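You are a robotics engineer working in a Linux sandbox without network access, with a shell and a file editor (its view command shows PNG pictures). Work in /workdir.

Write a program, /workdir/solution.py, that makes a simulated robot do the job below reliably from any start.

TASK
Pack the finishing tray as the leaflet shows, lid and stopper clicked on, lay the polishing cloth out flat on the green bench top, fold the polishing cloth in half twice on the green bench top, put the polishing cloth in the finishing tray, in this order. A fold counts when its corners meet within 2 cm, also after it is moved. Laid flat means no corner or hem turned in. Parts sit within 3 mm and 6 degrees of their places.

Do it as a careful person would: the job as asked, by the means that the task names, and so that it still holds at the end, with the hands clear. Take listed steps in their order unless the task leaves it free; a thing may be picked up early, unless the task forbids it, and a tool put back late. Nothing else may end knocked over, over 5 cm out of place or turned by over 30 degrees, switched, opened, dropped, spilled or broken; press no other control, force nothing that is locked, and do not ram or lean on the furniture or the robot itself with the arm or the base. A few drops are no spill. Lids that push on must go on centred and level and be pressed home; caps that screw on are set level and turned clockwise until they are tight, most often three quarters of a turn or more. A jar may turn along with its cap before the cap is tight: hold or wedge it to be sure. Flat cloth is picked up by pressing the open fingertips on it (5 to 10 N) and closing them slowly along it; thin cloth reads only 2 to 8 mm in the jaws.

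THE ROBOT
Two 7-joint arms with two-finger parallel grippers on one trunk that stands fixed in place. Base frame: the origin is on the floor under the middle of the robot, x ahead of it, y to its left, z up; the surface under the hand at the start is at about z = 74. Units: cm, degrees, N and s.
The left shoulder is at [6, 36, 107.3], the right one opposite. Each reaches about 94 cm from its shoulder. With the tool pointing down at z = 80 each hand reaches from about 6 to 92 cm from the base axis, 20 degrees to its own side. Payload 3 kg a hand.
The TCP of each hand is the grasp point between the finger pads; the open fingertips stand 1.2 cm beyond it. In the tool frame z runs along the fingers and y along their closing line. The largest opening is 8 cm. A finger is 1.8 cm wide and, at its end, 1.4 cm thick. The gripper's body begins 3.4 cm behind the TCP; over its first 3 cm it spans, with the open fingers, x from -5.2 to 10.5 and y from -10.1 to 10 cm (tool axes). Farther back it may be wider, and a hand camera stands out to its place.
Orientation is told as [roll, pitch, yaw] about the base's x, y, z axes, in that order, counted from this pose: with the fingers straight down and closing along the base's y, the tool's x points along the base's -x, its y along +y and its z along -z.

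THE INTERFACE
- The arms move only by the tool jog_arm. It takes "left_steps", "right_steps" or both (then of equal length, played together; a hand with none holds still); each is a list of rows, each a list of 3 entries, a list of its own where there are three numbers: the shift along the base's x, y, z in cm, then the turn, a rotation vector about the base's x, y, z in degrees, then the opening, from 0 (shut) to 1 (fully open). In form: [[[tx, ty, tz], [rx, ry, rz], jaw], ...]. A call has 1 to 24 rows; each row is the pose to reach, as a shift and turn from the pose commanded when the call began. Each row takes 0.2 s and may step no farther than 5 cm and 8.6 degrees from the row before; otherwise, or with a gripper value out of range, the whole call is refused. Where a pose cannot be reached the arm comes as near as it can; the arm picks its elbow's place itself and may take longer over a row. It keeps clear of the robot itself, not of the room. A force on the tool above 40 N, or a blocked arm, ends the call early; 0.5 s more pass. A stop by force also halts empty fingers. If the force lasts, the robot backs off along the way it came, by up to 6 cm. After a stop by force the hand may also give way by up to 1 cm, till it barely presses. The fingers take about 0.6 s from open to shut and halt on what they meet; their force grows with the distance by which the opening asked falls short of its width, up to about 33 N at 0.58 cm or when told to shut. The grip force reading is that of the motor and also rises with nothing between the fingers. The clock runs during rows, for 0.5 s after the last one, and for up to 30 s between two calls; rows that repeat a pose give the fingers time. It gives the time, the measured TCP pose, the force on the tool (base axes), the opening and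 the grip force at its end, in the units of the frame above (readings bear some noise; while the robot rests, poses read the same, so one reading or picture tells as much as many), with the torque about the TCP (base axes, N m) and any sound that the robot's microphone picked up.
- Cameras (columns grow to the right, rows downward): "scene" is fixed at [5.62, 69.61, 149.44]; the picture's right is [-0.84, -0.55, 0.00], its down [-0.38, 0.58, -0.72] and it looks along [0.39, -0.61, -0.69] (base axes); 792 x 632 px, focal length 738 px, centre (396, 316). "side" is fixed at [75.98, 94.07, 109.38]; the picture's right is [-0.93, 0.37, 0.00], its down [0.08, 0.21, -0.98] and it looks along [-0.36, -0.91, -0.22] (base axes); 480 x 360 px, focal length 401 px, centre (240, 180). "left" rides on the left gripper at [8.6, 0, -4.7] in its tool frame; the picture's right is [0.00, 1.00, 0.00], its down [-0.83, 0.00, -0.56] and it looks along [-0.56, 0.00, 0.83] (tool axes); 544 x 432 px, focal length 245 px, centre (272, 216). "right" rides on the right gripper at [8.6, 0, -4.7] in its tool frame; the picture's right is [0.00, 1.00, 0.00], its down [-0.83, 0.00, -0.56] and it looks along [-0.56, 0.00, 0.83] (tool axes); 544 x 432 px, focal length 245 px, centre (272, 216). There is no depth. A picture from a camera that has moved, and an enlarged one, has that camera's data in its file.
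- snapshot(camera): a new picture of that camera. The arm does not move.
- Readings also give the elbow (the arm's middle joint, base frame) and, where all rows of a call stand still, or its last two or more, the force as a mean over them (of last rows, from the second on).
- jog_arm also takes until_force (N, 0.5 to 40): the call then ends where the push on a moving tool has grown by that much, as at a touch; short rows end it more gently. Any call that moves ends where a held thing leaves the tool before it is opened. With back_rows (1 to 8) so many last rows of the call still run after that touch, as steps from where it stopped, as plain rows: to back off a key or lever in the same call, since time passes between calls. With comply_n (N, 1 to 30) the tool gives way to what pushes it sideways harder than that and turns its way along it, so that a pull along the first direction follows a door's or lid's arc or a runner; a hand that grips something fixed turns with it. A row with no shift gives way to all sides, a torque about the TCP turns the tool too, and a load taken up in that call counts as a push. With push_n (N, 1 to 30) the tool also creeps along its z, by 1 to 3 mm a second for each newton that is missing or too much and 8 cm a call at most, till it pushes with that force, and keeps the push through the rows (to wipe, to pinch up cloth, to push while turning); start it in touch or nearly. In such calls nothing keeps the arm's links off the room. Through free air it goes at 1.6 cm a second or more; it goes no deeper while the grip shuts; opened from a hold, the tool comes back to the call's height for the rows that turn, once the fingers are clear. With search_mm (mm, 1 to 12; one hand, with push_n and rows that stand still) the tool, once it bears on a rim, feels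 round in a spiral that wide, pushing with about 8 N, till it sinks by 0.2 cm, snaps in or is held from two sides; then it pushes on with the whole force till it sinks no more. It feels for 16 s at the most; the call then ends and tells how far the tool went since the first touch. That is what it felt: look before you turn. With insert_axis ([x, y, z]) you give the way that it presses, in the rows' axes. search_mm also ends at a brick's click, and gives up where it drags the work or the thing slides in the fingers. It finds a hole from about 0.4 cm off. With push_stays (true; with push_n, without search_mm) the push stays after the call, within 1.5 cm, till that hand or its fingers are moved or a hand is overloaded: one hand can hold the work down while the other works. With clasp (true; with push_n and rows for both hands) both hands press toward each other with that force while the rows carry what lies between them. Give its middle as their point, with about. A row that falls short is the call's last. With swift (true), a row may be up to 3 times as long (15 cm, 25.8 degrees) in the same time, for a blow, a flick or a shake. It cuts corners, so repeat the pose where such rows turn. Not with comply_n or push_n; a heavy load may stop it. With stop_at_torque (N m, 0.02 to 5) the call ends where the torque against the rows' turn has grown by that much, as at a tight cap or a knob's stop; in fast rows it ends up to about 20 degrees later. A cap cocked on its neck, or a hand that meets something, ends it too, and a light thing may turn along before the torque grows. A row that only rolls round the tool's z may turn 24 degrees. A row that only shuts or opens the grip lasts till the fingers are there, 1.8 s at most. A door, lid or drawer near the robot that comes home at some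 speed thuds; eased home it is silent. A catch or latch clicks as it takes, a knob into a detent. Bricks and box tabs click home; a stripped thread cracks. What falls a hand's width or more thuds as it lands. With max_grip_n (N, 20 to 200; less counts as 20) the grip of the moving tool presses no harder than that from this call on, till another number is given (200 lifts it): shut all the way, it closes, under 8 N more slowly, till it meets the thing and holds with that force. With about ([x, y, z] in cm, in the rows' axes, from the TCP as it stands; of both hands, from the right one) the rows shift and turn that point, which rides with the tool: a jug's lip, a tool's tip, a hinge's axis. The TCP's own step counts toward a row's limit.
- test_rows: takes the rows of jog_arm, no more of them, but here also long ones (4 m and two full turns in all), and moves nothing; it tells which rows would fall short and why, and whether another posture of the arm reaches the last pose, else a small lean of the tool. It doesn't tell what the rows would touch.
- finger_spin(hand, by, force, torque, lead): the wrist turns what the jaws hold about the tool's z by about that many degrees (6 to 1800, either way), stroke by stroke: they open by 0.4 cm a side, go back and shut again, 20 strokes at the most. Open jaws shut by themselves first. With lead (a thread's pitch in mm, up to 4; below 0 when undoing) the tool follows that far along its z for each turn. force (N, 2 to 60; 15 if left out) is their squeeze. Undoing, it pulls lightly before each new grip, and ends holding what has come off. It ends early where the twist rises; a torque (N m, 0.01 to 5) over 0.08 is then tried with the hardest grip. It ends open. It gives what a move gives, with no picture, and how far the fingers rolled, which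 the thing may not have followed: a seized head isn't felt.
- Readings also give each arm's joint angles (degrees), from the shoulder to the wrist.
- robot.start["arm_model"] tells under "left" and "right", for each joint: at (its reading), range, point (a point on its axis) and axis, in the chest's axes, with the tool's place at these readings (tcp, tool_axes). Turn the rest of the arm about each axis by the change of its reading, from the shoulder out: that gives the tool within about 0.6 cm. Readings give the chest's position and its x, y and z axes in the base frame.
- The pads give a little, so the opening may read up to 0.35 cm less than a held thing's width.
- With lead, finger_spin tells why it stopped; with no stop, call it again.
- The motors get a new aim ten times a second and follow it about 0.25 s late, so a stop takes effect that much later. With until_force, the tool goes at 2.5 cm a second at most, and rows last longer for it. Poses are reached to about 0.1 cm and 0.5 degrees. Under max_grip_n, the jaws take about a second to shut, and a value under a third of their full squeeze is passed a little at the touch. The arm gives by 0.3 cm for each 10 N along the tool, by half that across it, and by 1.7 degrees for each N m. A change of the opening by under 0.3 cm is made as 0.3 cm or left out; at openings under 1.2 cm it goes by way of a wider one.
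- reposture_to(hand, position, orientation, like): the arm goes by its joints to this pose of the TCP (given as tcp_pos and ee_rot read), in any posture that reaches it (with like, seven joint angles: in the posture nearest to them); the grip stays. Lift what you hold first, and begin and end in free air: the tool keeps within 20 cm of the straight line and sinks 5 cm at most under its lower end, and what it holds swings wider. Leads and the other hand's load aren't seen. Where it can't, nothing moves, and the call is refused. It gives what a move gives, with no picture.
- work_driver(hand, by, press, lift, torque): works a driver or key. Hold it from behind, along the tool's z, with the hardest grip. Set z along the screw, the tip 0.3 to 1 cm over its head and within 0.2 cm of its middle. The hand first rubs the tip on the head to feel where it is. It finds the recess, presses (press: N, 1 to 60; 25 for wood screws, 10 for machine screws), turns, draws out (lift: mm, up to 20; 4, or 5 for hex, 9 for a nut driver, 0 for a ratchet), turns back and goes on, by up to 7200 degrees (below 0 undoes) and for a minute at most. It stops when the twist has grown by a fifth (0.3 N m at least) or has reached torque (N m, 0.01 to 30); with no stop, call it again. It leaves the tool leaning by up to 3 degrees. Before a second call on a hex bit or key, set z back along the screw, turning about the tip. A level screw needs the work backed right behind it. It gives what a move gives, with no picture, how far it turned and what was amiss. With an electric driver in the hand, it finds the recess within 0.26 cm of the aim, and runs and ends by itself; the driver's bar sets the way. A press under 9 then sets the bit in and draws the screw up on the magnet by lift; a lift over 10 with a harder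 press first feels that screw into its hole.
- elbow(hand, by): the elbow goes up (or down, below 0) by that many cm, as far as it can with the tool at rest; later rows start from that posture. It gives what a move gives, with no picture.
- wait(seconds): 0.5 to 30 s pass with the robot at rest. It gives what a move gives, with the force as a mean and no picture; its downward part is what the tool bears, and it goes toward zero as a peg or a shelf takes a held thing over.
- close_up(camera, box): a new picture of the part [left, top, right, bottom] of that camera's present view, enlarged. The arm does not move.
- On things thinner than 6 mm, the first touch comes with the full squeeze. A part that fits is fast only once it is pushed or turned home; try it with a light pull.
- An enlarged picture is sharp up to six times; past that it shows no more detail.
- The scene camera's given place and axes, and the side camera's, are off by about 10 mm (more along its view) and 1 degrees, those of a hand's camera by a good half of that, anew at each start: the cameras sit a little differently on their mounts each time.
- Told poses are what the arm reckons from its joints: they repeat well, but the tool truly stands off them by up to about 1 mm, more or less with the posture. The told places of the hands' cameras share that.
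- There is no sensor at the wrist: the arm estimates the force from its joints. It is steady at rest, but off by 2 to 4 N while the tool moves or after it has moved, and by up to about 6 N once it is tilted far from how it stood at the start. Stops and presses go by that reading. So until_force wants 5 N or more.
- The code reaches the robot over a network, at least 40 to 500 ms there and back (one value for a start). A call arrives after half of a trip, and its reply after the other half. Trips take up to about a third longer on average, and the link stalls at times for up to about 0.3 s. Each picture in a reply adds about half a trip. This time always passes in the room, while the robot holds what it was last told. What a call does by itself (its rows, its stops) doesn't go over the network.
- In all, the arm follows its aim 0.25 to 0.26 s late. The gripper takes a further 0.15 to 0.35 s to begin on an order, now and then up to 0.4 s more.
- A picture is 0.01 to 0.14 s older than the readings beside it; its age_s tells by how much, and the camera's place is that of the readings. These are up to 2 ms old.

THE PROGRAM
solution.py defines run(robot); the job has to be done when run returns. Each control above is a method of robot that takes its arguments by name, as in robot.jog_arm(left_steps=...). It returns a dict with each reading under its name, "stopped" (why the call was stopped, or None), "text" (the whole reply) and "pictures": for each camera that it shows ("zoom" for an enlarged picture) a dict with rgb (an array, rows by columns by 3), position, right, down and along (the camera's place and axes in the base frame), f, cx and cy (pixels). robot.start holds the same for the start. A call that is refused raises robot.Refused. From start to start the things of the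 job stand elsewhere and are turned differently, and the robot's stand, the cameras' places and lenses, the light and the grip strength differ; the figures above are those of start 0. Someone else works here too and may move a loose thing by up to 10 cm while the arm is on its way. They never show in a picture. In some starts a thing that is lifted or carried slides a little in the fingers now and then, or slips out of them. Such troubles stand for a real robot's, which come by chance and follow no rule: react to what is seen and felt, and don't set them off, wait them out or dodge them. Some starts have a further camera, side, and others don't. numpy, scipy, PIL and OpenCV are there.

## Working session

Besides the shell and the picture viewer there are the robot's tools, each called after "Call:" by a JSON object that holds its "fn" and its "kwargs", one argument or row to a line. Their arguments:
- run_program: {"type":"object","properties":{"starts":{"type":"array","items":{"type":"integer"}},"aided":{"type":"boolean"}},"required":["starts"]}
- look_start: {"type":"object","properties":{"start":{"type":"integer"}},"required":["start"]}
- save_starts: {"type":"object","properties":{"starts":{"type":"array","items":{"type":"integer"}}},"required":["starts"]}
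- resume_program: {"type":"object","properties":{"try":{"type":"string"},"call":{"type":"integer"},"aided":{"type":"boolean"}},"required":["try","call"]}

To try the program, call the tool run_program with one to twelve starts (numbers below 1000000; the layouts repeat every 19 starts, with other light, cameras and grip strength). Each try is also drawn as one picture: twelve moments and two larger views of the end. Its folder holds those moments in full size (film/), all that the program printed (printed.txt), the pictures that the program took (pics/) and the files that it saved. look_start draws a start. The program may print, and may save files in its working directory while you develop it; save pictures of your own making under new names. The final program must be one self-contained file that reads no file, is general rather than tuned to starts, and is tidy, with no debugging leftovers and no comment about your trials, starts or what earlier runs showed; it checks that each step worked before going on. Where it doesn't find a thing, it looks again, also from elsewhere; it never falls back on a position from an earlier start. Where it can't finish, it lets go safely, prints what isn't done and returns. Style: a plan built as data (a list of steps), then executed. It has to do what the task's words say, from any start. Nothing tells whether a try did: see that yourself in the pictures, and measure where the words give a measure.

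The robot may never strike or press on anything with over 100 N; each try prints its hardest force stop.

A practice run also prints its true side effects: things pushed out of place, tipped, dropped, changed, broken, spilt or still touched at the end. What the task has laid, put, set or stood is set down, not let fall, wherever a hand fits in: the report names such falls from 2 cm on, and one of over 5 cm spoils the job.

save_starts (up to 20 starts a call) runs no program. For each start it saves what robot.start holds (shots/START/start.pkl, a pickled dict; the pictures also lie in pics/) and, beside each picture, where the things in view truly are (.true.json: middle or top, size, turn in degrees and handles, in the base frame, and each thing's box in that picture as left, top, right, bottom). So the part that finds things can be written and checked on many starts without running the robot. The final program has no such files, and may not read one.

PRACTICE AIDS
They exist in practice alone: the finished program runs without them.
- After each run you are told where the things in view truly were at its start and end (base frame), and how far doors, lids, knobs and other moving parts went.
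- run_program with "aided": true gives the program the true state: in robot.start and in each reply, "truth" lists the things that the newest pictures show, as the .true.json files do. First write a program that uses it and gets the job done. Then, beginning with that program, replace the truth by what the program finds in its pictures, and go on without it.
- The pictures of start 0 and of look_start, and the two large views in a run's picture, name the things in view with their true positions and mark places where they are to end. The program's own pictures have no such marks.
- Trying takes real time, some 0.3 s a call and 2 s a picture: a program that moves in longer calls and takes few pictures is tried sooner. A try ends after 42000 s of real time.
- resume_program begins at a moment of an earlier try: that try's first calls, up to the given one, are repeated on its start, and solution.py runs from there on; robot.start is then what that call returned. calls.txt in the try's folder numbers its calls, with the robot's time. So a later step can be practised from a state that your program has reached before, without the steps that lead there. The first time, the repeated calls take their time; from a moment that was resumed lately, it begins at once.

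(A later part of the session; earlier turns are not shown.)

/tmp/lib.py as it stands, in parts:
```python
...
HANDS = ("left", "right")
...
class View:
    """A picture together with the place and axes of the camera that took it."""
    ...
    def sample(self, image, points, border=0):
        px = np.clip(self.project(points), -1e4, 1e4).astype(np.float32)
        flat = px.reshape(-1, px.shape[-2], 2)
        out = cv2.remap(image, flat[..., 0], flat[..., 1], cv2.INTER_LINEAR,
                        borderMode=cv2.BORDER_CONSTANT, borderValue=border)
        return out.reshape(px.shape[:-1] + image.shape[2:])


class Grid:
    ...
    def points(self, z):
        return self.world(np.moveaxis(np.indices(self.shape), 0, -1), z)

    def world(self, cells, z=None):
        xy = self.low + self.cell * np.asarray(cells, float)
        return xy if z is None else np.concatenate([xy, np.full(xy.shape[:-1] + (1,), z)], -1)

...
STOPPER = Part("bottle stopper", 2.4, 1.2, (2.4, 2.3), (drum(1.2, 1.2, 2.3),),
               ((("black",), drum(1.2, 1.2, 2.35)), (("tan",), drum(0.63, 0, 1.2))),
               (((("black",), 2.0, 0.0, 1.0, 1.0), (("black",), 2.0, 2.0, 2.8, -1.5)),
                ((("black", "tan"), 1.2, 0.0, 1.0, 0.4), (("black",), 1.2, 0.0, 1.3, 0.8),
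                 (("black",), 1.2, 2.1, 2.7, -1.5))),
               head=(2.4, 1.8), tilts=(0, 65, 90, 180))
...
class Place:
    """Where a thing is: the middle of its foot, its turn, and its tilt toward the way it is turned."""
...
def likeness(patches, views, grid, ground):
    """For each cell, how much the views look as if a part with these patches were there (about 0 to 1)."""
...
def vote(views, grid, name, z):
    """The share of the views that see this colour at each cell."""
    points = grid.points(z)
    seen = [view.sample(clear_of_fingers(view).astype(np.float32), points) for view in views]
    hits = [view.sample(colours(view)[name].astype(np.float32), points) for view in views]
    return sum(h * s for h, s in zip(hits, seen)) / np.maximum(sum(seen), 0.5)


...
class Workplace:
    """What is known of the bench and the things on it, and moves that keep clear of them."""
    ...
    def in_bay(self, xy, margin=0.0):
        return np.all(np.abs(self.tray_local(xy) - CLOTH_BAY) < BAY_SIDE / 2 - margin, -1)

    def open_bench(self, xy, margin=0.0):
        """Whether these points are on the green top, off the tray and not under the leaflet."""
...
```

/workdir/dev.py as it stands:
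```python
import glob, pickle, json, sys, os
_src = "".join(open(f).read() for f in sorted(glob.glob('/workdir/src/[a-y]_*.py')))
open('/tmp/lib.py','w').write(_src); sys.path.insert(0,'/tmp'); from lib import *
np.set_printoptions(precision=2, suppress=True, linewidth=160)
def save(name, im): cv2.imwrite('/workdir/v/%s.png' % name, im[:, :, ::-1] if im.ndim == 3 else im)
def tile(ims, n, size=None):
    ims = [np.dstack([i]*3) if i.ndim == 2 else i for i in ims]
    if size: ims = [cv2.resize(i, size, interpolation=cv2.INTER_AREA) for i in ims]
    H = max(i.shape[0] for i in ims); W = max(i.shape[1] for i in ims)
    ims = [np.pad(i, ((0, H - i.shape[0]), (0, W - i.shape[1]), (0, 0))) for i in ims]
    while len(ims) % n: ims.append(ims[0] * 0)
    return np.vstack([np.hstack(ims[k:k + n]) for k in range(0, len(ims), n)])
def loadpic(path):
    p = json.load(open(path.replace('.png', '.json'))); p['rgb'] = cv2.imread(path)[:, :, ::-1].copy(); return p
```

```bash
cd /workdir && cat > t7.py <<'E'
from dev import *
ims=[]
for r in ('006_start2','006_start14'):
    S=pickle.load(open(f'runs/{r}/site.pkl','rb'))
    fs=sorted(glob.glob(f'runs/{r}/pics/*left.png')+glob.glob(f'runs/{r}/pics/*right.png'))[-4:]
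    views=[View(loadpic(f),S['corr'][h],S['gain'][h]) for f,h in zip(fs,HANDS*2)]
    site=Workplace(None); site.bench, site.leaflet, site.tray = S["bench"], S["leaflet"], Place(*S["tray"])
    g=site.grid; allowed=site.open_bench(g.points(74),0.5)|site.in_bay(g.points(74),.8)
    print(site.bench)
    for patches in STOPPER.patches:
        sc=ndimage.gaussian_filter(likeness(patches,views,g,ndimage.binary_fill_holes(allowed)),1)*allowed
        pk=np.argwhere((sc==ndimage.maximum_filter(sc,15))&(sc>0.3)); print(r,[(g.world(p),round(sc[tuple(p)],2)) for p in pk])
    ims+=[views[3].sample(views[3].rgb,g.points(75)), (vote(views,g,'black',75.2)*255).astype(np.uint8)]
save('a',tile(ims,2))
E
python3 t7.py
```

```text
(array([ 32.5, -45. ]), array([94.5 , 54.75]))
006_start2 [(array([33.25, 54.  ]), np.float64(0.41)), (array([36.5, 54. ]), np.float64(0.3)), (array([43.75, 54.  ]), np.float64(0.69)), (array([48.25, 54.  ]), np.float64(0.66)), (array([56.25, 54.  ]), np.float64(0.62)), (array([58.5, 54. ]), np.float64(0.62)), (array([62.5, 54. ]), np.float64(0.65)), (array([ 76.5 , -44.25]), np.float64(0.51)), (array([ 80.5 , -44.25]), np.float64(0.51)), (array([ 85.5 , -44.25]), np.float64(0.58)), (array([89.25, 24.  ]), np.float64(0.32)), (array([ 92.  , -44.25]), np.float64(0.83))]
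006_start2 [(array([35.75,  7.5 ]), np.float64(0.6)), (array([ 39. , -37.5]), np.float64(0.4)), (array([ 39.  , -37.25]), np.float64(0.4)), (array([ 39., -37.]), np.float64(0.4)), (array([ 39.  , -36.75]), np.float64(0.4)), (array([ 39. , -36.5]), np.float64(0.4)), (array([ 39.5 , -24.25]), np.float64(0.4)), (array([ 39.5, -24. ]), np.float64(0.4)), (array([ 39.5 , -23.75]), np.float64(0.4)), (array([ 39.5, -23.5]), np.float64(0.4)), (array([ 39.5 , -21.75]), np.float64(0.4)), (array([ 39.5, -21.5]), np.float64(0.4)), (array([ 39.5 , -21.25]), np.float64(0.4)), (array([ 39.75, -21.75]), np.float64(0.4)), (array([ 39.75, -21.5 ]), np.float64(0.4)), (array([ 39.75, -21.25]), np.float64(0.4)), (array([ 39.75, -21.  ]), np.float64(0.4)), (array([ 40.  , -21.25]), np.float64(0.4)), (array([ 40., -21.]), np.float64(0.4)), (array([ 40.25, -34.75]), np.float64(0.4)), (array([ 40.25, -34.5 ]), np.float64(0.4)), (array([ 40.25, -28.  ]), np.float64(0.4)), (array([ 40.25, -27.25]), np.float64(0.4)), (array([ 40.25, -27.  ]), np.float64(0.4)), (array([ 40.25, -26.75]), np.float64(0.4)), (array([ 40.25, -26.5 ]), np.float64(0.4)), (array([ 40.25, -26.25]), np.float64(0.4)), (array([ 40.25, -21.  ]), np.float64(0.4)), (array([ 40.25, -20.75]), np.float64(0.4)), (array([ 40.5, -31.5]), np.float64(0.4)), (array([ 40.5, -29.5]), np.float64(0.4)), (array([ 40.5 , -29.25]), np.float64(0.4)), (array([ 40.5, -29. ]), np.float64(0.4)), (array([ 40.5 , -28.75]), np.float64(0.4)), (array([ 40.5, -28.5]), np.float64(0.4)), (array([ 40.5 , -28.25]), np.float64(0.4)), (array([ 40.5, -28. ]), np.float64(0.4)), (array([ 40.5 , -27.75]), np.float64(0.4)), (array([ 40.5, -27.5]), np.float64(0.4)), (array([ 40.5 , -27.25]), np.float64(0.4)), (array([ 40.5, -27. ]), np.float64(0.4)), (array([ 40.5 , -26.75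]), np.float64(0.4)), (array([ 40.5, -26.5]), np.float64(0.4)), (array([ 40.5 , -26.25]), np.float64(0.4)), (array([ 40.5, -26. ]), np.float64(0.4)), (array([ 40.5 , -25.75]), np.float64(0.4)), (array([ 40.5 , -24.25]), np.float64(0.4)), (array([ 40.5, -24. ]), np.float64(0.4)), (array([ 40.5 , -23.75]), np.float64(0.4)), (array([ 40.5, -21.5]), np.float64(0.4)), (array([ 40.5 , -21.25]), np.float64(0.4)), (array([ 40.5, -21. ]), np.float64(0.4)), (array([ 40.5 , -20.75]), np.float64(0.4)), (array([ 40.5, -20.5]), np.float64(0.4)), (array([ 40.5 , -20.25]), np.float64(0.4)), (array([ 40.75, -28.  ]), np.float64(0.4)), (array([ 40.75, -27.75]), np.float64(0.4)), (array([ 40.75, -27.5 ]), np.float64(0.4)), (array([ 40.75, -27.25]), np.float64(0.4)), (array([ 40.75, -27.  ]), np.float64(0.4)), (array([ 40.75, -26.25]), np.float64(0.4)), (array([ 40.75, -26.  ]), np.float64(0.4)), (array([ 40.75, -25.75]), np.float64(0.4)), (array([ 40.75, -23.75]), np.float64(0.4)), (array([ 40.75, -21.5 ]), np.float64(0.4)), (array([ 40.75, -21.25]), np.float64(0.4)), (array([ 40.75, -21.  ]), np.float64(0.4)), (array([ 40.75, -20.75]), np.float64(0.4)), (array([ 40.75, -20.5 ]), np.float64(0.4)), (array([ 40.75, -20.25]), np.float64(0.4)), (array([ 40.75, -20.  ]), np.float64(0.4)), (array([ 41. , -21.5]), np.float64(0.4)), (array([ 41.  , -21.25]), np.float64(0.4)), (array([ 41., -21.]), np.float64(0.4)), (array([ 41.  , -20.75]), np.float64(0.4)), (array([ 41. , -20.5]), np.float64(0.4)), (array([ 41.  , -20.25]), np.float64(0.4)), (array([ 41., -20.]), np.float64(0.4)), (array([ 41.  , -19.75]), np.float64(0.4)), (array([ 41.25, -21.5 ]), np.float64(0.4)), (array([ 41.25, -21.25]), np.float64(0.4)), (array([ 41.25, -21.  ]), np.float64(0.4)), (array([ 41.25, -20.75]), np.float64(0.4)),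 (array([ 41.25, -20.5 ]), np.float64(0.4)), (array([ 41.25, -20.25]), np.float64(0.4)), (array([ 41.25, -20.  ]), np.float64(0.4)), (array([ 41.25, -19.75]), np.float64(0.4)), (array([ 41.5, -24.5]), np.float64(0.4)), (array([ 41.5 , -24.25]), np.float64(0.4)), (array([ 41.5, -24. ]), np.float64(0.4)), (array([ 41.5 , -23.75]), np.float64(0.4)), (array([ 41.5, -23.5]), np.float64(0.4)), (array([ 41.5, -21.5]), np.float64(0.4)), (array([ 41.5 , -21.25]), np.float64(0.4)), (array([ 41.5, -21. ]), np.float64(0.4)), (array([ 41.5 , -20.75]), np.float64(0.4)), (array([ 41.5, -20.5]), np.float64(0.4)), (array([ 41.5 , -20.25]), np.float64(0.4)), (array([ 41.5, -20. ]), np.float64(0.4)), (array([ 41.5 , -19.75]), np.float64(0.4)), (array([ 41.75, -27.5 ]), np.float64(0.4)), (array([ 41.75, -27.25]), np.float64(0.4)), (array([ 41.75, -27.  ]), np.float64(0.4)), (array([ 41.75, -26.75]), np.float64(0.4)), (array([ 41.75, -26.5 ]), np.float64(0.4)), (array([ 41.75, -26.25]), np.float64(0.4)), (array([ 41.75, -26.  ]), np.float64(0.4)), (array([ 41.75, -25.75]), np.float64(0.4)), (array([ 41.75, -25.5 ]), np.float64(0.4)), (array([ 41.75, -25.25]), np.float64(0.4)), (array([ 41.75, -25.  ]), np.float64(0.4)), (array([ 41.75, -24.75]), np.float64(0.4)), (array([ 41.75, -24.5 ]), np.float64(0.4)), (array([ 41.75, -24.25]), np.float64(0.4)), (array([ 41.75, -24.  ]), np.float64(0.4)), (array([ 41.75, -23.75]), np.float64(0.4)), (array([ 41.75, -23.5 ]), np.float64(0.4)), (array([ 41.75, -23.25]), np.float64(0.4)), (array([ 41.75, -23.  ]), np.float64(0.4)), (array([ 41.75, -22.75]), np.float64(0.4)), (array([ 41.75, -22.5 ]), np.float64(0.4)), (array([ 41.75, -22.25]), np.float64(0.4)), (array([ 41.75, -22.  ]), np.float64(0.4)), (array([ 41.75, -21.75]), np.float64(0.4)), (array([ 41.75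, -21.5 ]), np.float64(0.4)), (array([ 41.75, -21.25]), np.float64(0.4)), (array([ 41.75, -21.  ]), np.float64(0.4)), (array([ 41.75, -20.75]), np.float64(0.4)), (array([ 41.75, -20.5 ]), np.float64(0.4)), (array([ 41.75, -20.25]), np.float64(0.4)), (array([ 41.75, -20.  ]), np.float64(0.4)), (array([ 41.75, -19.75]), np.float64(0.4)), (array([ 42. , -28.5]), np.float64(0.4)), (array([ 42.  , -28.25]), np.float64(0.4)), (array([ 42., -28.]), np.float64(0.4)), (array([ 42.  , -27.75]), np.float64(0.4)), (array([ 42. , -27.5]), np.float64(0.4)), (array([ 42.  , -27.25]), np.float64(0.4)), (array([ 42., -27.]), np.float64(0.4)), (array([ 42.  , -26.75]), np.float64(0.4)), (array([ 42. , -26.5]), np.float64(0.4)), (array([ 42.  , -26.25]), np.float64(0.4)), (array([ 42., -26.]), np.float64(0.4)), (array([ 42.  , -25.75]), np.float64(0.4)), (array([ 42. , -25.5]), np.float64(0.4)), (array([ 42.  , -25.25]), np.float64(0.4)), (array([ 42., -25.]), np.float64(0.4)), (array([ 42.  , -24.75]), np.float64(0.4)), (array([ 42. , -24.5]), np.float64(0.4)), (array([ 42.  , -24.25]), np.float64(0.4)), (array([ 42., -24.]), np.float64(0.4)), (array([ 42.  , -23.75]), np.float64(0.4)), (array([ 42. , -23.5]), np.float64(0.4)), (array([ 42., -21.]), np.float64(0.4)), (array([ 42.  , -20.75]), np.float64(0.4)), (array([ 42. , -20.5]), np.float64(0.4)), (array([ 42.  , -20.25]), np.float64(0.4)), (array([ 42., -20.]), np.float64(0.4)), (array([ 42.  , -19.75]), np.float64(0.4)), (array([ 42.25, -33.5 ]), np.float64(0.4)), (array([ 42.25, -29.  ]), np.float64(0.4)), (array([ 42.25, -28.75]), np.float64(0.4)), (array([ 42.25, -28.5 ]), np.float64(0.4)), (array([ 42.25, -28.25]), np.float64(0.4)), (array([ 42.25, -28.  ]), np.float64(0.4)), (array([ 42.25, -27.75]), np.float64(0.4)), (array([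 42.25, -27.5 ]), np.float64(0.4)), (array([ 42.25, -27.25]), np.float64(0.4)), (array([ 42.25, -27.  ]), np.float64(0.4)), (array([ 42.25, -26.75]), np.float64(0.4)), (array([ 42.25, -26.5 ]), np.float64(0.4)), (array([ 42.25, -26.25]), np.float64(0.4)), (array([ 42.25, -26.  ]), np.float64(0.4)), (array([ 42.25, -25.75]), np.float64(0.4)), (array([ 42.25, -25.5 ]), np.float64(0.4)), (array([ 42.25, -25.25]), np.float64(0.4)), (array([ 42.25, -25.  ]), np.float64(0.4)), (array([ 42.25, -24.75]), np.float64(0.4)), (array([ 42.25, -24.5 ]), np.float64(0.4)), (array([ 42.25, -24.25]), np.float64(0.4)), (array([ 42.25, -24.  ]), np.float64(0.4)), (array([ 42.25, -23.75]), np.float64(0.4)), (array([ 42.25, -23.5 ]), np.float64(0.4)), (array([ 42.25, -22.25]), np.float64(0.4)), (array([ 42.25, -22.  ]), np.float64(0.4)), (array([ 42.25, -21.75]), np.float64(0.4)), (array([ 42.25, -21.25]), np.float64(0.4)), (array([ 42.25, -21.  ]), np.float64(0.4)), (array([ 42.25, -20.75]), np.float64(0.4)), (array([ 42.25, -20.5 ]), np.float64(0.4)), (array([ 42.25, -20.25]), np.float64(0.4)), (array([ 42.25, -20.  ]), np.float64(0.4)), (array([ 42.25, -19.75]), np.float64(0.4)), (array([ 42.5, -33.5]), np.float64(0.4)), (array([ 42.5 , -33.25]), np.float64(0.4)), (array([ 42.5, -29. ]), np.float64(0.4)), (array([ 42.5 , -28.75]), np.float64(0.4)), (array([ 42.5, -28.5]), np.float64(0.4)), (array([ 42.5 , -28.25]), np.float64(0.4)), (array([ 42.5, -28. ]), np.float64(0.4)), (array([ 42.5 , -27.75]), np.float64(0.4)), (array([ 42.5, -27.5]), np.float64(0.4)), (array([ 42.5 , -27.25]), np.float64(0.4)), (array([ 42.5, -27. ]), np.float64(0.4)), (array([ 42.5 , -26.75]), np.float64(0.4)), (array([ 42.5, -26.5]), np.float64(0.4)), (array([ 42.5 , -26.25]), np.float64(0.4)), (array([ 42.5, -26.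 ]), np.float64(0.4)), (array([ 42.5 , -25.75]), np.float64(0.4)), (array([ 42.5, -25.5]), np.float64(0.4)), (array([ 42.5 , -25.25]), np.float64(0.4)), (array([ 42.5, -25. ]), np.float64(0.4)), (array([ 42.5 , -24.75]), np.float64(0.4)), (array([ 42.5, -24.5]), np.float64(0.4)), (array([ 42.5 , -24.25]), np.float64(0.4)), (array([ 42.5, -24. ]), np.float64(0.4)), (array([ 42.5 , -23.75]), np.float64(0.4)), (array([ 42.5, -22.5]), np.float64(0.4)), (array([ 42.5 , -22.25]), np.float64(0.4)), (array([ 42.5, -21.5]), np.float64(0.4)), (array([ 42.5 , -21.25]), np.float64(0.4)), (array([ 42.5, -21. ]), np.float64(0.4)), (array([ 42.5 , -20.75]), np.float64(0.4)), (array([ 42.5, -20.5]), np.float64(0.4)), (array([ 42.5 , -20.25]), np.float64(0.4)), (array([ 42.5, -20. ]), np.float64(0.4)), (array([ 42.5 , -19.75]), np.float64(0.4)), (array([ 42.75, -33.5 ]), np.float64(0.4)), (array([ 42.75, -29.25]), np.float64(0.4)), (array([ 42.75, -29.  ]), np.float64(0.4)), (array([ 42.75, -28.75]), np.float64(0.4)), (array([ 42.75, -28.5 ]), np.float64(0.4)), (array([ 42.75, -28.25]), np.float64(0.4)), (array([ 42.75, -28.  ]), np.float64(0.4)), (array([ 42.75, -27.75]), np.float64(0.4)), (array([ 42.75, -27.5 ]), np.float64(0.4)), (array([ 42.75, -27.25]), np.float64(0.4)), (array([ 42.75, -27.  ]), np.float64(0.4)), (array([ 42.75, -26.75]), np.float64(0.4)), (array([ 42.75, -26.5 ]), np.float64(0.4)), (array([ 42.75, -26.25]), np.float64(0.4)), (array([ 42.75, -26.  ]), np.float64(0.4)), (array([ 42.75, -25.75]), np.float64(0.4)), (array([ 42.75, -25.5 ]), np.float64(0.4)), (array([ 42.75, -25.25]), np.float64(0.4)), (array([ 42.75, -25.  ]), np.float64(0.4)), (array([ 42.75, -24.75]), np.float64(0.4)), (array([ 42.75, -24.5 ]), np.float64(0.4)), (array([ 42.75, -24.25]), np.float64(0.4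)), (array([ 42.75, -24.  ]), np.float64(0.4)), (array([ 42.75, -23.75]), np.float64(0.4)), (array([ 42.75, -23.5 ]), np.float64(0.4)), (array([ 42.75, -23.25]), np.float64(0.4)), (array([ 42.75, -21.25]), np.float64(0.4)), (array([ 42.75, -21.  ]), np.float64(0.4)), (array([ 42.75, -20.75]), np.float64(0.4)), (array([ 42.75, -20.5 ]), np.float64(0.4)), (array([ 42.75, -20.25]), np.float64(0.4)), (array([ 42.75, -20.  ]), np.float64(0.4)), (array([ 42.75, -19.75]), np.float64(0.4)), (array([ 43.  , -37.25]), np.float64(0.4)), (array([ 43., -37.]), np.float64(0.4)), (array([ 43.  , -36.75]), np.float64(0.4)), (array([ 43. , -36.5]), np.float64(0.4)), (array([ 43.  , -36.25]), np.float64(0.4)), (array([ 43., -36.]), np.float64(0.4)), (array([ 43.  , -35.75]), np.float64(0.4)), (array([ 43. , -35.5]), np.float64(0.4)), (array([ 43.  , -35.25]), np.float64(0.4)), (array([ 43., -35.]), np.float64(0.4)), (array([ 43.  , -34.75]), np.float64(0.4)), (array([ 43. , -34.5]), np.float64(0.4)), (array([ 43.  , -34.25]), np.float64(0.4)), (array([ 43., -34.]), np.float64(0.4)), (array([ 43.  , -33.75]), np.float64(0.4)), (array([ 43. , -33.5]), np.float64(0.4)), (array([ 43. , -29.5]), np.float64(0.4)), (array([ 43.  , -29.25]), np.float64(0.4)), (array([ 43., -29.]), np.float64(0.4)), (array([ 43.  , -28.75]), np.float64(0.4)), (array([ 43. , -28.5]), np.float64(0.4)), (array([ 43.  , -28.25]), np.float64(0.4)), (array([ 43., -28.]), np.float64(0.4)), (array([ 43.  , -27.75]), np.float64(0.4)), (array([ 43. , -27.5]), np.float64(0.4)), (array([ 43.  , -27.25]), np.float64(0.4)), (array([ 43., -27.]), np.float64(0.4)), (array([ 43.  , -26.75]), np.float64(0.4)), (array([ 43. , -26.5]), np.float64(0.4)), (array([ 43.  , -26.25]), np.float64(0.4)), (array([ 43., -26.]), np.float64(0.4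)), (array([ 43.  , -25.75]), np.float64(0.4)), (array([ 43. , -25.5]), np.float64(0.4)), (array([ 43.  , -25.25]), np.float64(0.4)), (array([ 43., -25.]), np.float64(0.4)), (array([ 43.  , -24.75]), np.float64(0.4)), (array([ 43. , -24.5]), np.float64(0.4)), (array([ 43.  , -24.25]), np.float64(0.4)), (array([ 43., -24.]), np.float64(0.4)), (array([ 43.  , -23.75]), np.float64(0.4)), (array([ 43.  , -20.25]), np.float64(0.4)), (array([ 43., -20.]), np.float64(0.4)), (array([ 43.  , -19.75]), np.float64(0.4)), (array([ 43.25, -37.5 ]), np.float64(0.4)), (array([ 43.25, -37.25]), np.float64(0.4)), (array([ 43.25, -37.  ]), np.float64(0.4)), (array([ 43.25, -36.75]), np.float64(0.4)), (array([ 43.25, -36.5 ]), np.float64(0.4)), (array([ 43.25, -36.25]), np.float64(0.4)), (array([ 43.25, -36.  ]), np.float64(0.4)), (array([ 43.25, -35.75]), np.float64(0.4)), (array([ 43.25, -35.5 ]), np.float64(0.4)), (array([ 43.25, -35.25]), np.float64(0.4)), (array([ 43.25, -35.  ]), np.float64(0.4)), (array([ 43.25, -34.75]), np.float64(0.4)), (array([ 43.25, -34.5 ]), np.float64(0.4)), (array([ 43.25, -34.25]), np.float64(0.4)), (array([ 43.25, -34.  ]), np.float64(0.4)), (array([ 43.25, -33.75]), np.float64(0.4)), (array([ 43.25, -33.5 ]), np.float64(0.4)), (array([ 43.25, -30.25]), np.float64(0.4)), (array([ 43.25, -29.25]), np.float64(0.4)), (array([ 43.25, -29.  ]), np.float64(0.4)), (array([ 43.25, -28.75]), np.float64(0.4)), (array([ 43.25, -28.5 ]), np.float64(0.4)), (array([ 43.25, -28.25]), np.float64(0.4)), (array([ 43.25, -28.  ]), np.float64(0.4)), (array([ 43.25, -27.75]), np.float64(0.4)), (array([ 43.25, -27.5 ]), np.float64(0.4)), (array([ 43.25, -27.25]), np.float64(0.4)), (array([ 43.25, -27.  ]), np.float64(0.4)), (array([ 43.25, -26.75]), np.float64(0.4)), (array([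 43.25, ...
< truncated lines 2-6 >
...loat64(0.4)), (array([ 57.25, -51.  ]), np.float64(0.4)), (array([ 57.25, -50.75]), np.float64(0.4)), (array([ 57.25, -50.5 ]), np.float64(0.4)), (array([ 57.25, -50.25]), np.float64(0.4)), (array([ 57.25, -50.  ]), np.float64(0.4)), (array([ 57.25, -49.75]), np.float64(0.4)), (array([ 57.25, -49.5 ]), np.float64(0.4)), (array([ 57.25, -49.25]), np.float64(0.4)), (array([ 57.25, -49.  ]), np.float64(0.4)), (array([ 57.25, -48.75]), np.float64(0.4)), (array([ 57.25, -48.5 ]), np.float64(0.4)), (array([ 57.25, -48.25]), np.float64(0.4)), (array([ 57.25, -48.  ]), np.float64(0.4)), (array([ 57.25, -47.75]), np.float64(0.4)), (array([ 57.25, -47.5 ]), np.float64(0.4)), (array([ 57.25, -47.25]), np.float64(0.4)), (array([ 57.25, -47.  ]), np.float64(0.4)), (array([ 57.25, -46.75]), np.float64(0.4)), (array([ 57.25, -46.5 ]), np.float64(0.4)), (array([ 57.25, -46.25]), np.float64(0.4)), (array([ 57.25, -46.  ]), np.float64(0.4)), (array([ 57.25, -45.75]), np.float64(0.4)), (array([ 57.25, -41.25]), np.float64(0.4)), (array([ 57.25, -41.  ]), np.float64(0.4)), (array([ 57.25, -40.75]), np.float64(0.4)), (array([ 57.5 , -51.25]), np.float64(0.4)), (array([ 57.5, -51. ]), np.float64(0.4)), (array([ 57.5 , -50.75]), np.float64(0.4)), (array([ 57.5, -50.5]), np.float64(0.4)), (array([ 57.5 , -50.25]), np.float64(0.4)), (array([ 57.5 , -46.25]), np.float64(0.4)), (array([ 57.5, -46. ]), np.float64(0.4)), (array([ 57.5 , -45.75]), np.float64(0.4)), (array([ 57.5 , -39.75]), np.float64(0.4)), (array([ 57.5, -39.5]), np.float64(0.4)), (array([ 57.5 , -39.25]), np.float64(0.4)), (array([ 57.75, -51.25]), np.float64(0.4)), (array([ 57.75, -51.  ]), np.float64(0.4)), (array([ 57.75, -50.75]), np.float64(0.4)), (array([ 57.75, -50.5 ]), np.float64(0.4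)), (array([ 57.75, -50.25]), np.float64(0.4)), (array([ 57.75, -46.25]), np.float64(0.4)), (array([ 57.75, -46.  ]), np.float64(0.4)), (array([ 57.75, -45.75]), np.float64(0.4)), (array([ 57.75, -39.75]), np.float64(0.4)), (array([ 57.75, -39.5 ]), np.float64(0.4)), (array([ 57.75, -39.25]), np.float64(0.4)), (array([ 58.  , -51.25]), np.float64(0.4)), (array([ 58., -51.]), np.float64(0.4)), (array([ 58.  , -50.75]), np.float64(0.4)), (array([ 58. , -50.5]), np.float64(0.4)), (array([ 58.  , -50.25]), np.float64(0.4)), (array([ 58.  , -46.25]), np.float64(0.4)), (array([ 58., -46.]), np.float64(0.4)), (array([ 58.  , -45.75]), np.float64(0.4)), (array([ 58.  , -39.75]), np.float64(0.4)), (array([ 58. , -39.5]), np.float64(0.4)), (array([ 58.  , -39.25]), np.float64(0.4)), (array([ 58. , -36.5]), np.float64(0.4)), (array([ 58.25, -51.25]), np.float64(0.4)), (array([ 58.25, -51.  ]), np.float64(0.4)), (array([ 58.25, -50.75]), np.float64(0.4)), (array([ 58.25, -50.5 ]), np.float64(0.4)), (array([ 58.25, -50.25]), np.float64(0.4)), (array([ 58.25, -39.75]), np.float64(0.4)), (array([ 58.25, -39.5 ]), np.float64(0.4)), (array([ 58.25, -39.25]), np.float64(0.4)), (array([ 58.5 , -51.25]), np.float64(0.4)), (array([ 58.5, -51. ]), np.float64(0.4)), (array([ 58.5 , -39.75]), np.float64(0.4)), (array([ 58.5, -39.5]), np.float64(0.4)), (array([ 58.5 , -39.25]), np.float64(0.4)), (array([ 58.75, -53.25]), np.float64(0.4)), (array([ 58.75, -51.25]), np.float64(0.4)), (array([ 58.75, -51.  ]), np.float64(0.4)), (array([ 58.75, -43.75]), np.float64(0.4)), (array([ 58.75, -39.75]), np.float64(0.4)), (array([ 58.75, -39.5 ]), np.float64(0.4)), (array([ 58.75, -39.25]), np.float64(0.4)), (array([ 59.  , -51.25]), np.float64(0.4)), (array([ 59., -51.]), np.float64(0.4)), (array([ 59.25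, -51.25]), np.float64(0.4)), (array([ 59.25, -51.  ]), np.float64(0.4)), (array([ 59.25, -48.25]), np.float64(0.4)), (array([ 59.25, -41.75]), np.float64(0.4)), (array([ 59.5 , -51.25]), np.float64(0.4)), (array([ 59.5, -51. ]), np.float64(0.4)), (array([ 59.75, -51.25]), np.float64(0.4)), (array([ 59.75, -51.  ]), np.float64(0.4)), (array([ 59.75, -43.25]), np.float64(0.4)), (array([ 60.  , -51.25]), np.float64(0.4)), (array([ 60., -51.]), np.float64(0.4)), (array([ 60.  , -45.25]), np.float64(0.4)), (array([ 60.  , -44.25]), np.float64(0.4)), (array([ 60.  , -43.25]), np.float64(0.4)), (array([ 60.  , -42.25]), np.float64(0.4)), (array([ 60.  , -36.25]), np.float64(0.4)), (array([ 60., -36.]), np.float64(0.4)), (array([ 60.25, -51.25]), np.float64(0.4)), (array([ 60.25, -51.  ]), np.float64(0.4)), (array([ 60.25, -49.  ]), np.float64(0.4)), (array([ 60.25, -43.25]), np.float64(0.4)), (array([ 60.25, -42.5 ]), np.float64(0.4)), (array([ 60.5 , -51.25]), np.float64(0.4)), (array([ 60.5, -51. ]), np.float64(0.4)), (array([ 60.5, -49. ]), np.float64(0.4)), (array([ 60.75, -52.5 ]), np.float64(0.4)), (array([ 60.75, -52.25]), np.float64(0.4)), (array([ 60.75, -52.  ]), np.float64(0.4)), (array([ 60.75, -51.75]), np.float64(0.4)), (array([ 60.75, -51.5 ]), np.float64(0.4)), (array([ 60.75, -51.25]), np.float64(0.4)), (array([ 60.75, -51.  ]), np.float64(0.4)), (array([ 60.75, -39.  ]), np.float64(0.4)), (array([ 61., -52.]), np.float64(0.4)), (array([ 61.  , -51.75]), np.float64(0.4)), (array([ 61. , -51.5]), np.float64(0.4)), (array([ 61.  , -51.25]), np.float64(0.4)), (array([ 61., -51.]), np.float64(0.4)), (array([ 61. , -48.5]), np.float64(0.4)), (array([ 61.  , -48.25]), np.float64(0.4)), (array([ 61.25, -51.75]), np.float64(0.4)), (array([ 61.25, -51.5 ]), np.float64(0.4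)), (array([ 61.25, -51.25]), np.float64(0.4)), (array([ 61.25, -51.  ]), np.float64(0.4)), (array([ 61.5 , -51.75]), np.float64(0.4)), (array([ 61.5, -51.5]), np.float64(0.4)), (array([ 61.5 , -51.25]), np.float64(0.4)), (array([ 61.5, -51. ]), np.float64(0.4)), (array([ 61.75, -51.5 ]), np.float64(0.4)), (array([ 61.75, -51.25]), np.float64(0.4)), (array([ 61.75, -51.  ]), np.float64(0.4)), (array([ 62. , -55.5]), np.float64(0.3)), (array([ 62. , -51.5]), np.float64(0.4)), (array([ 62.  , -51.25]), np.float64(0.4)), (array([ 62., -51.]), np.float64(0.4)), (array([ 62.  , -46.25]), np.float64(0.4)), (array([ 62., -46.]), np.float64(0.4)), (array([ 62.  , -45.75]), np.float64(0.4)), (array([ 62. , -45.5]), np.float64(0.4)), (array([ 62.  , -45.25]), np.float64(0.4)), (array([ 62.25, -51.5 ]), np.float64(0.4)), (array([ 62.25, -51.25]), np.float64(0.4)), (array([ 62.25, -51.  ]), np.float64(0.4)), (array([ 62.25, -46.25]), np.float64(0.4)), (array([ 62.25, -46.  ]), np.float64(0.4)), (array([ 62.25, -45.75]), np.float64(0.4)), (array([ 62.25, -45.5 ]), np.float64(0.4)), (array([ 62.25, -45.25]), np.float64(0.4)), (array([ 62.25, -45.  ]), np.float64(0.4)), (array([ 62.25, -44.75]), np.float64(0.4)), (array([ 62.25, -44.5 ]), np.float64(0.4)), (array([ 62.25, -44.25]), np.float64(0.4)), (array([ 62.25, -44.  ]), np.float64(0.4)), (array([ 62.25, -43.75]), np.float64(0.4)), (array([ 62.25, -43.5 ]), np.float64(0.4)), (array([ 62.25, -43.25]), np.float64(0.4)), (array([ 62.25, -43.  ]), np.float64(0.4)), (array([ 62.25, -42.75]), np.float64(0.4)), (array([ 62.25, -42.5 ]), np.float64(0.4)), (array([ 62.25, -42.25]), np.float64(0.4)), (array([ 62.25, -42.  ]), np.float64(0.4)), (array([ 62.25, -41.75]), np.float64(0.4)), (array([ 62.25, -41.5 ]), np.float64(0.4)), (array([ 62.25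, -41.25]), np.float64(0.4)), (array([ 62.25, -41.  ]), np.float64(0.4)), (array([ 62.5, -51.5]), np.float64(0.4)), (array([ 62.5 , -51.25]), np.float64(0.4)), (array([ 62.5, -51. ]), np.float64(0.4)), (array([ 62.5 , -50.75]), np.float64(0.4)), (array([ 62.5, -50.5]), np.float64(0.4)), (array([ 62.5 , -46.25]), np.float64(0.4)), (array([ 62.5, -46. ]), np.float64(0.4)), (array([ 62.5 , -45.75]), np.float64(0.4)), (array([ 62.5, -45.5]), np.float64(0.4)), (array([ 62.5 , -45.25]), np.float64(0.4)), (array([ 62.5, -45. ]), np.float64(0.4)), (array([ 62.5 , -44.75]), np.float64(0.4)), (array([ 62.5, -44.5]), np.float64(0.4)), (array([ 62.5 , -44.25]), np.float64(0.4)), (array([ 62.5, -44. ]), np.float64(0.4)), (array([ 62.5 , -43.75]), np.float64(0.4)), (array([ 62.5, -43.5]), np.float64(0.4)), (array([ 62.5 , -43.25]), np.float64(0.4)), (array([ 62.5, -43. ]), np.float64(0.4)), (array([ 62.5 , -42.75]), np.float64(0.4)), (array([ 62.5, -42.5]), np.float64(0.4)), (array([ 62.5 , -42.25]), np.float64(0.4)), (array([ 62.5, -42. ]), np.float64(0.4)), (array([ 62.5 , -41.75]), np.float64(0.4)), (array([ 62.5, -41.5]), np.float64(0.4)), (array([ 62.5 , -41.25]), np.float64(0.4)), (array([ 62.5, -41. ]), np.float64(0.4)), (array([ 62.75, -51.5 ]), np.float64(0.4)), (array([ 62.75, -51.25]), np.float64(0.4)), (array([ 62.75, -51.  ]), np.float64(0.4)), (array([ 62.75, -50.75]), np.float64(0.4)), (array([ 62.75, -50.5 ]), np.float64(0.4)), (array([ 62.75, -46.25]), np.float64(0.4)), (array([ 62.75, -46.  ]), np.float64(0.4)), (array([ 62.75, -45.75]), np.float64(0.4)), (array([ 62.75, -45.5 ]), np.float64(0.4)), (array([ 62.75, -45.25]), np.float64(0.4)), (array([ 62.75, -45.  ]), np.float64(0.4)), (array([ 62.75, -44.75]), np.float64(0.4)), (array([ 62.75, -44.5 ]), np.float64(0.4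)), (array([ 62.75, -44.25]), np.float64(0.4)), (array([ 62.75, -44.  ]), np.float64(0.4)), (array([ 62.75, -43.75]), np.float64(0.4)), (array([ 62.75, -43.5 ]), np.float64(0.4)), (array([ 62.75, -43.25]), np.float64(0.4)), (array([ 62.75, -43.  ]), np.float64(0.4)), (array([ 62.75, -42.75]), np.float64(0.4)), (array([ 62.75, -42.5 ]), np.float64(0.4)), (array([ 62.75, -42.25]), np.float64(0.4)), (array([ 62.75, -42.  ]), np.float64(0.4)), (array([ 62.75, -41.75]), np.float64(0.4)), (array([ 62.75, -41.5 ]), np.float64(0.4)), (array([ 62.75, -41.25]), np.float64(0.4)), (array([ 62.75, -41.  ]), np.float64(0.4)), (array([ 62.75, -40.75]), np.float64(0.4)), (array([ 62.75, -40.5 ]), np.float64(0.4)), (array([ 62.75, -40.25]), np.float64(0.4)), (array([ 62.75, -40.  ]), np.float64(0.4)), (array([ 62.75, -39.75]), np.float64(0.4)), (array([ 62.75, -39.5 ]), np.float64(0.4)), (array([ 62.75, -39.25]), np.float64(0.4)), (array([ 62.75, -39.  ]), np.float64(0.4)), (array([ 62.75, -38.75]), np.float64(0.4)), (array([ 62.75, -38.5 ]), np.float64(0.4)), (array([ 62.75, -38.25]), np.float64(0.4)), (array([ 62.75, -38.  ]), np.float64(0.4)), (array([ 62.75, -37.75]), np.float64(0.4)), (array([ 62.75, -37.5 ]), np.float64(0.4)), (array([ 62.75, -37.25]), np.float64(0.4)), (array([ 62.75, -37.  ]), np.float64(0.4)), (array([ 62.75, -36.75]), np.float64(0.4)), (array([ 62.75, -36.5 ]), np.float64(0.4)), (array([ 62.75, -36.25]), np.float64(0.4)), (array([ 62.75, -36.  ]), np.float64(0.4)), (array([ 62.75, -35.75]), np.float64(0.4)), (array([ 63. , -50.5]), np.float64(0.4)), (array([ 63.  , -50.25]), np.float64(0.4)), (array([ 63., -50.]), np.float64(0.4)), (array([ 63.  , -49.75]), np.float64(0.4)), (array([ 63. , -49.5]), np.float64(0.4)), (array([ 63.  , -49.25]), np.float64(0.4)), (array([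 63., -49.]), np.float64(0.4)), (array([ 63.  , -48.75]), np.float64(0.4)), (array([ 63. , -48.5]), np.float64(0.4)), (array([ 63.  , -48.25]), np.float64(0.4)), (array([ 63., -48.]), np.float64(0.4)), (array([ 63.  , -47.75]), np.float64(0.4)), (array([ 63. , -47.5]), np.float64(0.4)), (array([ 63.  , -47.25]), np.float64(0.4)), (array([ 63., -47.]), np.float64(0.4)), (array([ 63.  , -46.75]), np.float64(0.4)), (array([ 63. , -46.5]), np.float64(0.4)), (array([ 63.  , -46.25]), np.float64(0.4)), (array([ 63., -46.]), np.float64(0.4)), (array([ 63.  , -45.75]), np.float64(0.4)), (array([ 63. , -45.5]), np.float64(0.4)), (array([ 63.  , -45.25]), np.float64(0.4)), (array([ 63., -45.]), np.float64(0.4)), (array([ 63.  , -44.75]), np.float64(0.4)), (array([ 63. , -44.5]), np.float64(0.4)), (array([ 63.  , -44.25]), np.float64(0.4)), (array([ 63., -44.]), np.float64(0.4)), (array([ 63.  , -43.75]), np.float64(0.4)), (array([ 63. , -43.5]), np.float64(0.4)), (array([ 63.  , -43.25]), np.float64(0.4)), (array([ 63., -43.]), np.float64(0.4)), (array([ 63.  , -42.75]), np.float64(0.4)), (array([ 63. , -42.5]), np.float64(0.4)), (array([ 63.  , -42.25]), np.float64(0.4)), (array([ 63., -42.]), np.float64(0.4)), (array([ 63.  , -41.75]), np.float64(0.4)), (array([ 63. , -41.5]), np.float64(0.4)), (array([ 63.  , -41.25]), np.float64(0.4)), (array([ 63., -41.]), np.float64(0.4)), (array([ 63.  , -40.75]), np.float64(0.4)), (array([ 63. , -40.5]), np.float64(0.4)), (array([ 63.  , -40.25]), np.float64(0.4)), (array([ 63., -40.]), np.float64(0.4)), (array([ 63.  , -39.75]), np.float64(0.4)), (array([ 63. , -39.5]), np.float64(0.4)), (array([ 63.  , -39.25]), np.float64(0.4)), (array([ 63., -39.]), np.float64(0.4)), (array([ 63.  , -38.75]), np.float64(0.4)), (array([ 63. , -38.5]), np.float64(0.4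)), (array([ 63.  , -38.25]), np.float64(0.4)), (array([ 63., -38.]), np.float64(0.4)), (array([ 63.  , -37.75]), np.float64(0.4)), (array([ 63. , -37.5]), np.float64(0.4)), (array([ 63.  , -37.25]), np.float64(0.4)), (array([ 63., -37.]), np.float64(0.4)), (array([ 63.  , -36.75]), np.float64(0.4)), (array([ 63. , -36.5]), np.float64(0.4)), (array([ 63.  , -36.25]), np.float64(0.4)), (array([ 63., -36.]), np.float64(0.4)), (array([ 63.  , -35.75]), np.float64(0.4)), (array([ 63.25, -43.25]), np.float64(0.4)), (array([ 63.25, -43.  ]), np.float64(0.4)), (array([ 63.25, -42.75]), np.float64(0.4)), (array([ 63.25, -42.5 ]), np.float64(0.4)), (array([ 63.25, -42.25]), np.float64(0.4)), (array([ 63.25, -42.  ]), np.float64(0.4)), (array([ 63.25, -41.75]), np.float64(0.4)), (array([ 63.25, -41.5 ]), np.float64(0.4)), (array([ 63.25, -41.25]), np.float64(0.4)), (array([ 63.25, -41.  ]), np.float64(0.4)), (array([ 63.25, -40.75]), np.float64(0.4)), (array([ 63.25, -40.5 ]), np.float64(0.4)), (array([ 63.25, -40.25]), np.float64(0.4)), (array([ 63.25, -40.  ]), np.float64(0.4)), (array([ 63.25, -39.75]), np.float64(0.4)), (array([ 63.25, -39.5 ]), np.float64(0.4)), (array([ 63.25, -39.25]), np.float64(0.4)), (array([ 63.25, -39.  ]), np.float64(0.4)), (array([ 63.25, -38.75]), np.float64(0.4)), (array([ 63.25, -38.5 ]), np.float64(0.4)), (array([ 63.25, -38.25]), np.float64(0.4)), (array([ 63.25, -38.  ]), np.float64(0.4)), (array([ 63.25, -37.75]), np.float64(0.4)), (array([ 63.25, -37.5 ]), np.float64(0.4)), (array([ 63.25, -37.25]), np.float64(0.4)), (array([ 63.25, -37.  ]), np.float64(0.4)), (array([ 63.25, -36.75]), np.float64(0.4)), (array([ 63.25, -36.5 ]), np.float64(0.4)), (array([ 63.25, -36.25]), np.float64(0.4)), (array([ 63.25, -36.  ]), np.float64(0.4)), (array([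 63.25, -35.75]), np.float64(0.4)), (array([ 63.5, -36. ]), np.float64(0.4)), (array([ 63.5 , -35.75]), np.float64(0.4)), (array([ 72. , -54.5]), np.float64(0.38)), (array([ 72.25, -51.5 ]), np.float64(0.38)), (array([ 72.5, -42. ]), np.float64(0.4)), (array([ 72.75, -33.  ]), np.float64(0.38)), (array([ 75.5 , -36.25]), np.float64(0.61)), (array([ 80.5 , -59.25]), np.float64(0.54)), (array([82. , -5.5]), np.float64(0.36)), (array([ 89.25, -59.25]), np.float64(0.6)), (array([ 92.25, -48.75]), np.float64(0.4)), (array([ 94.25, -59.25]), np.float64(0.69)), (array([ 98.25, -59.25]), np.float64(0.95))]
```

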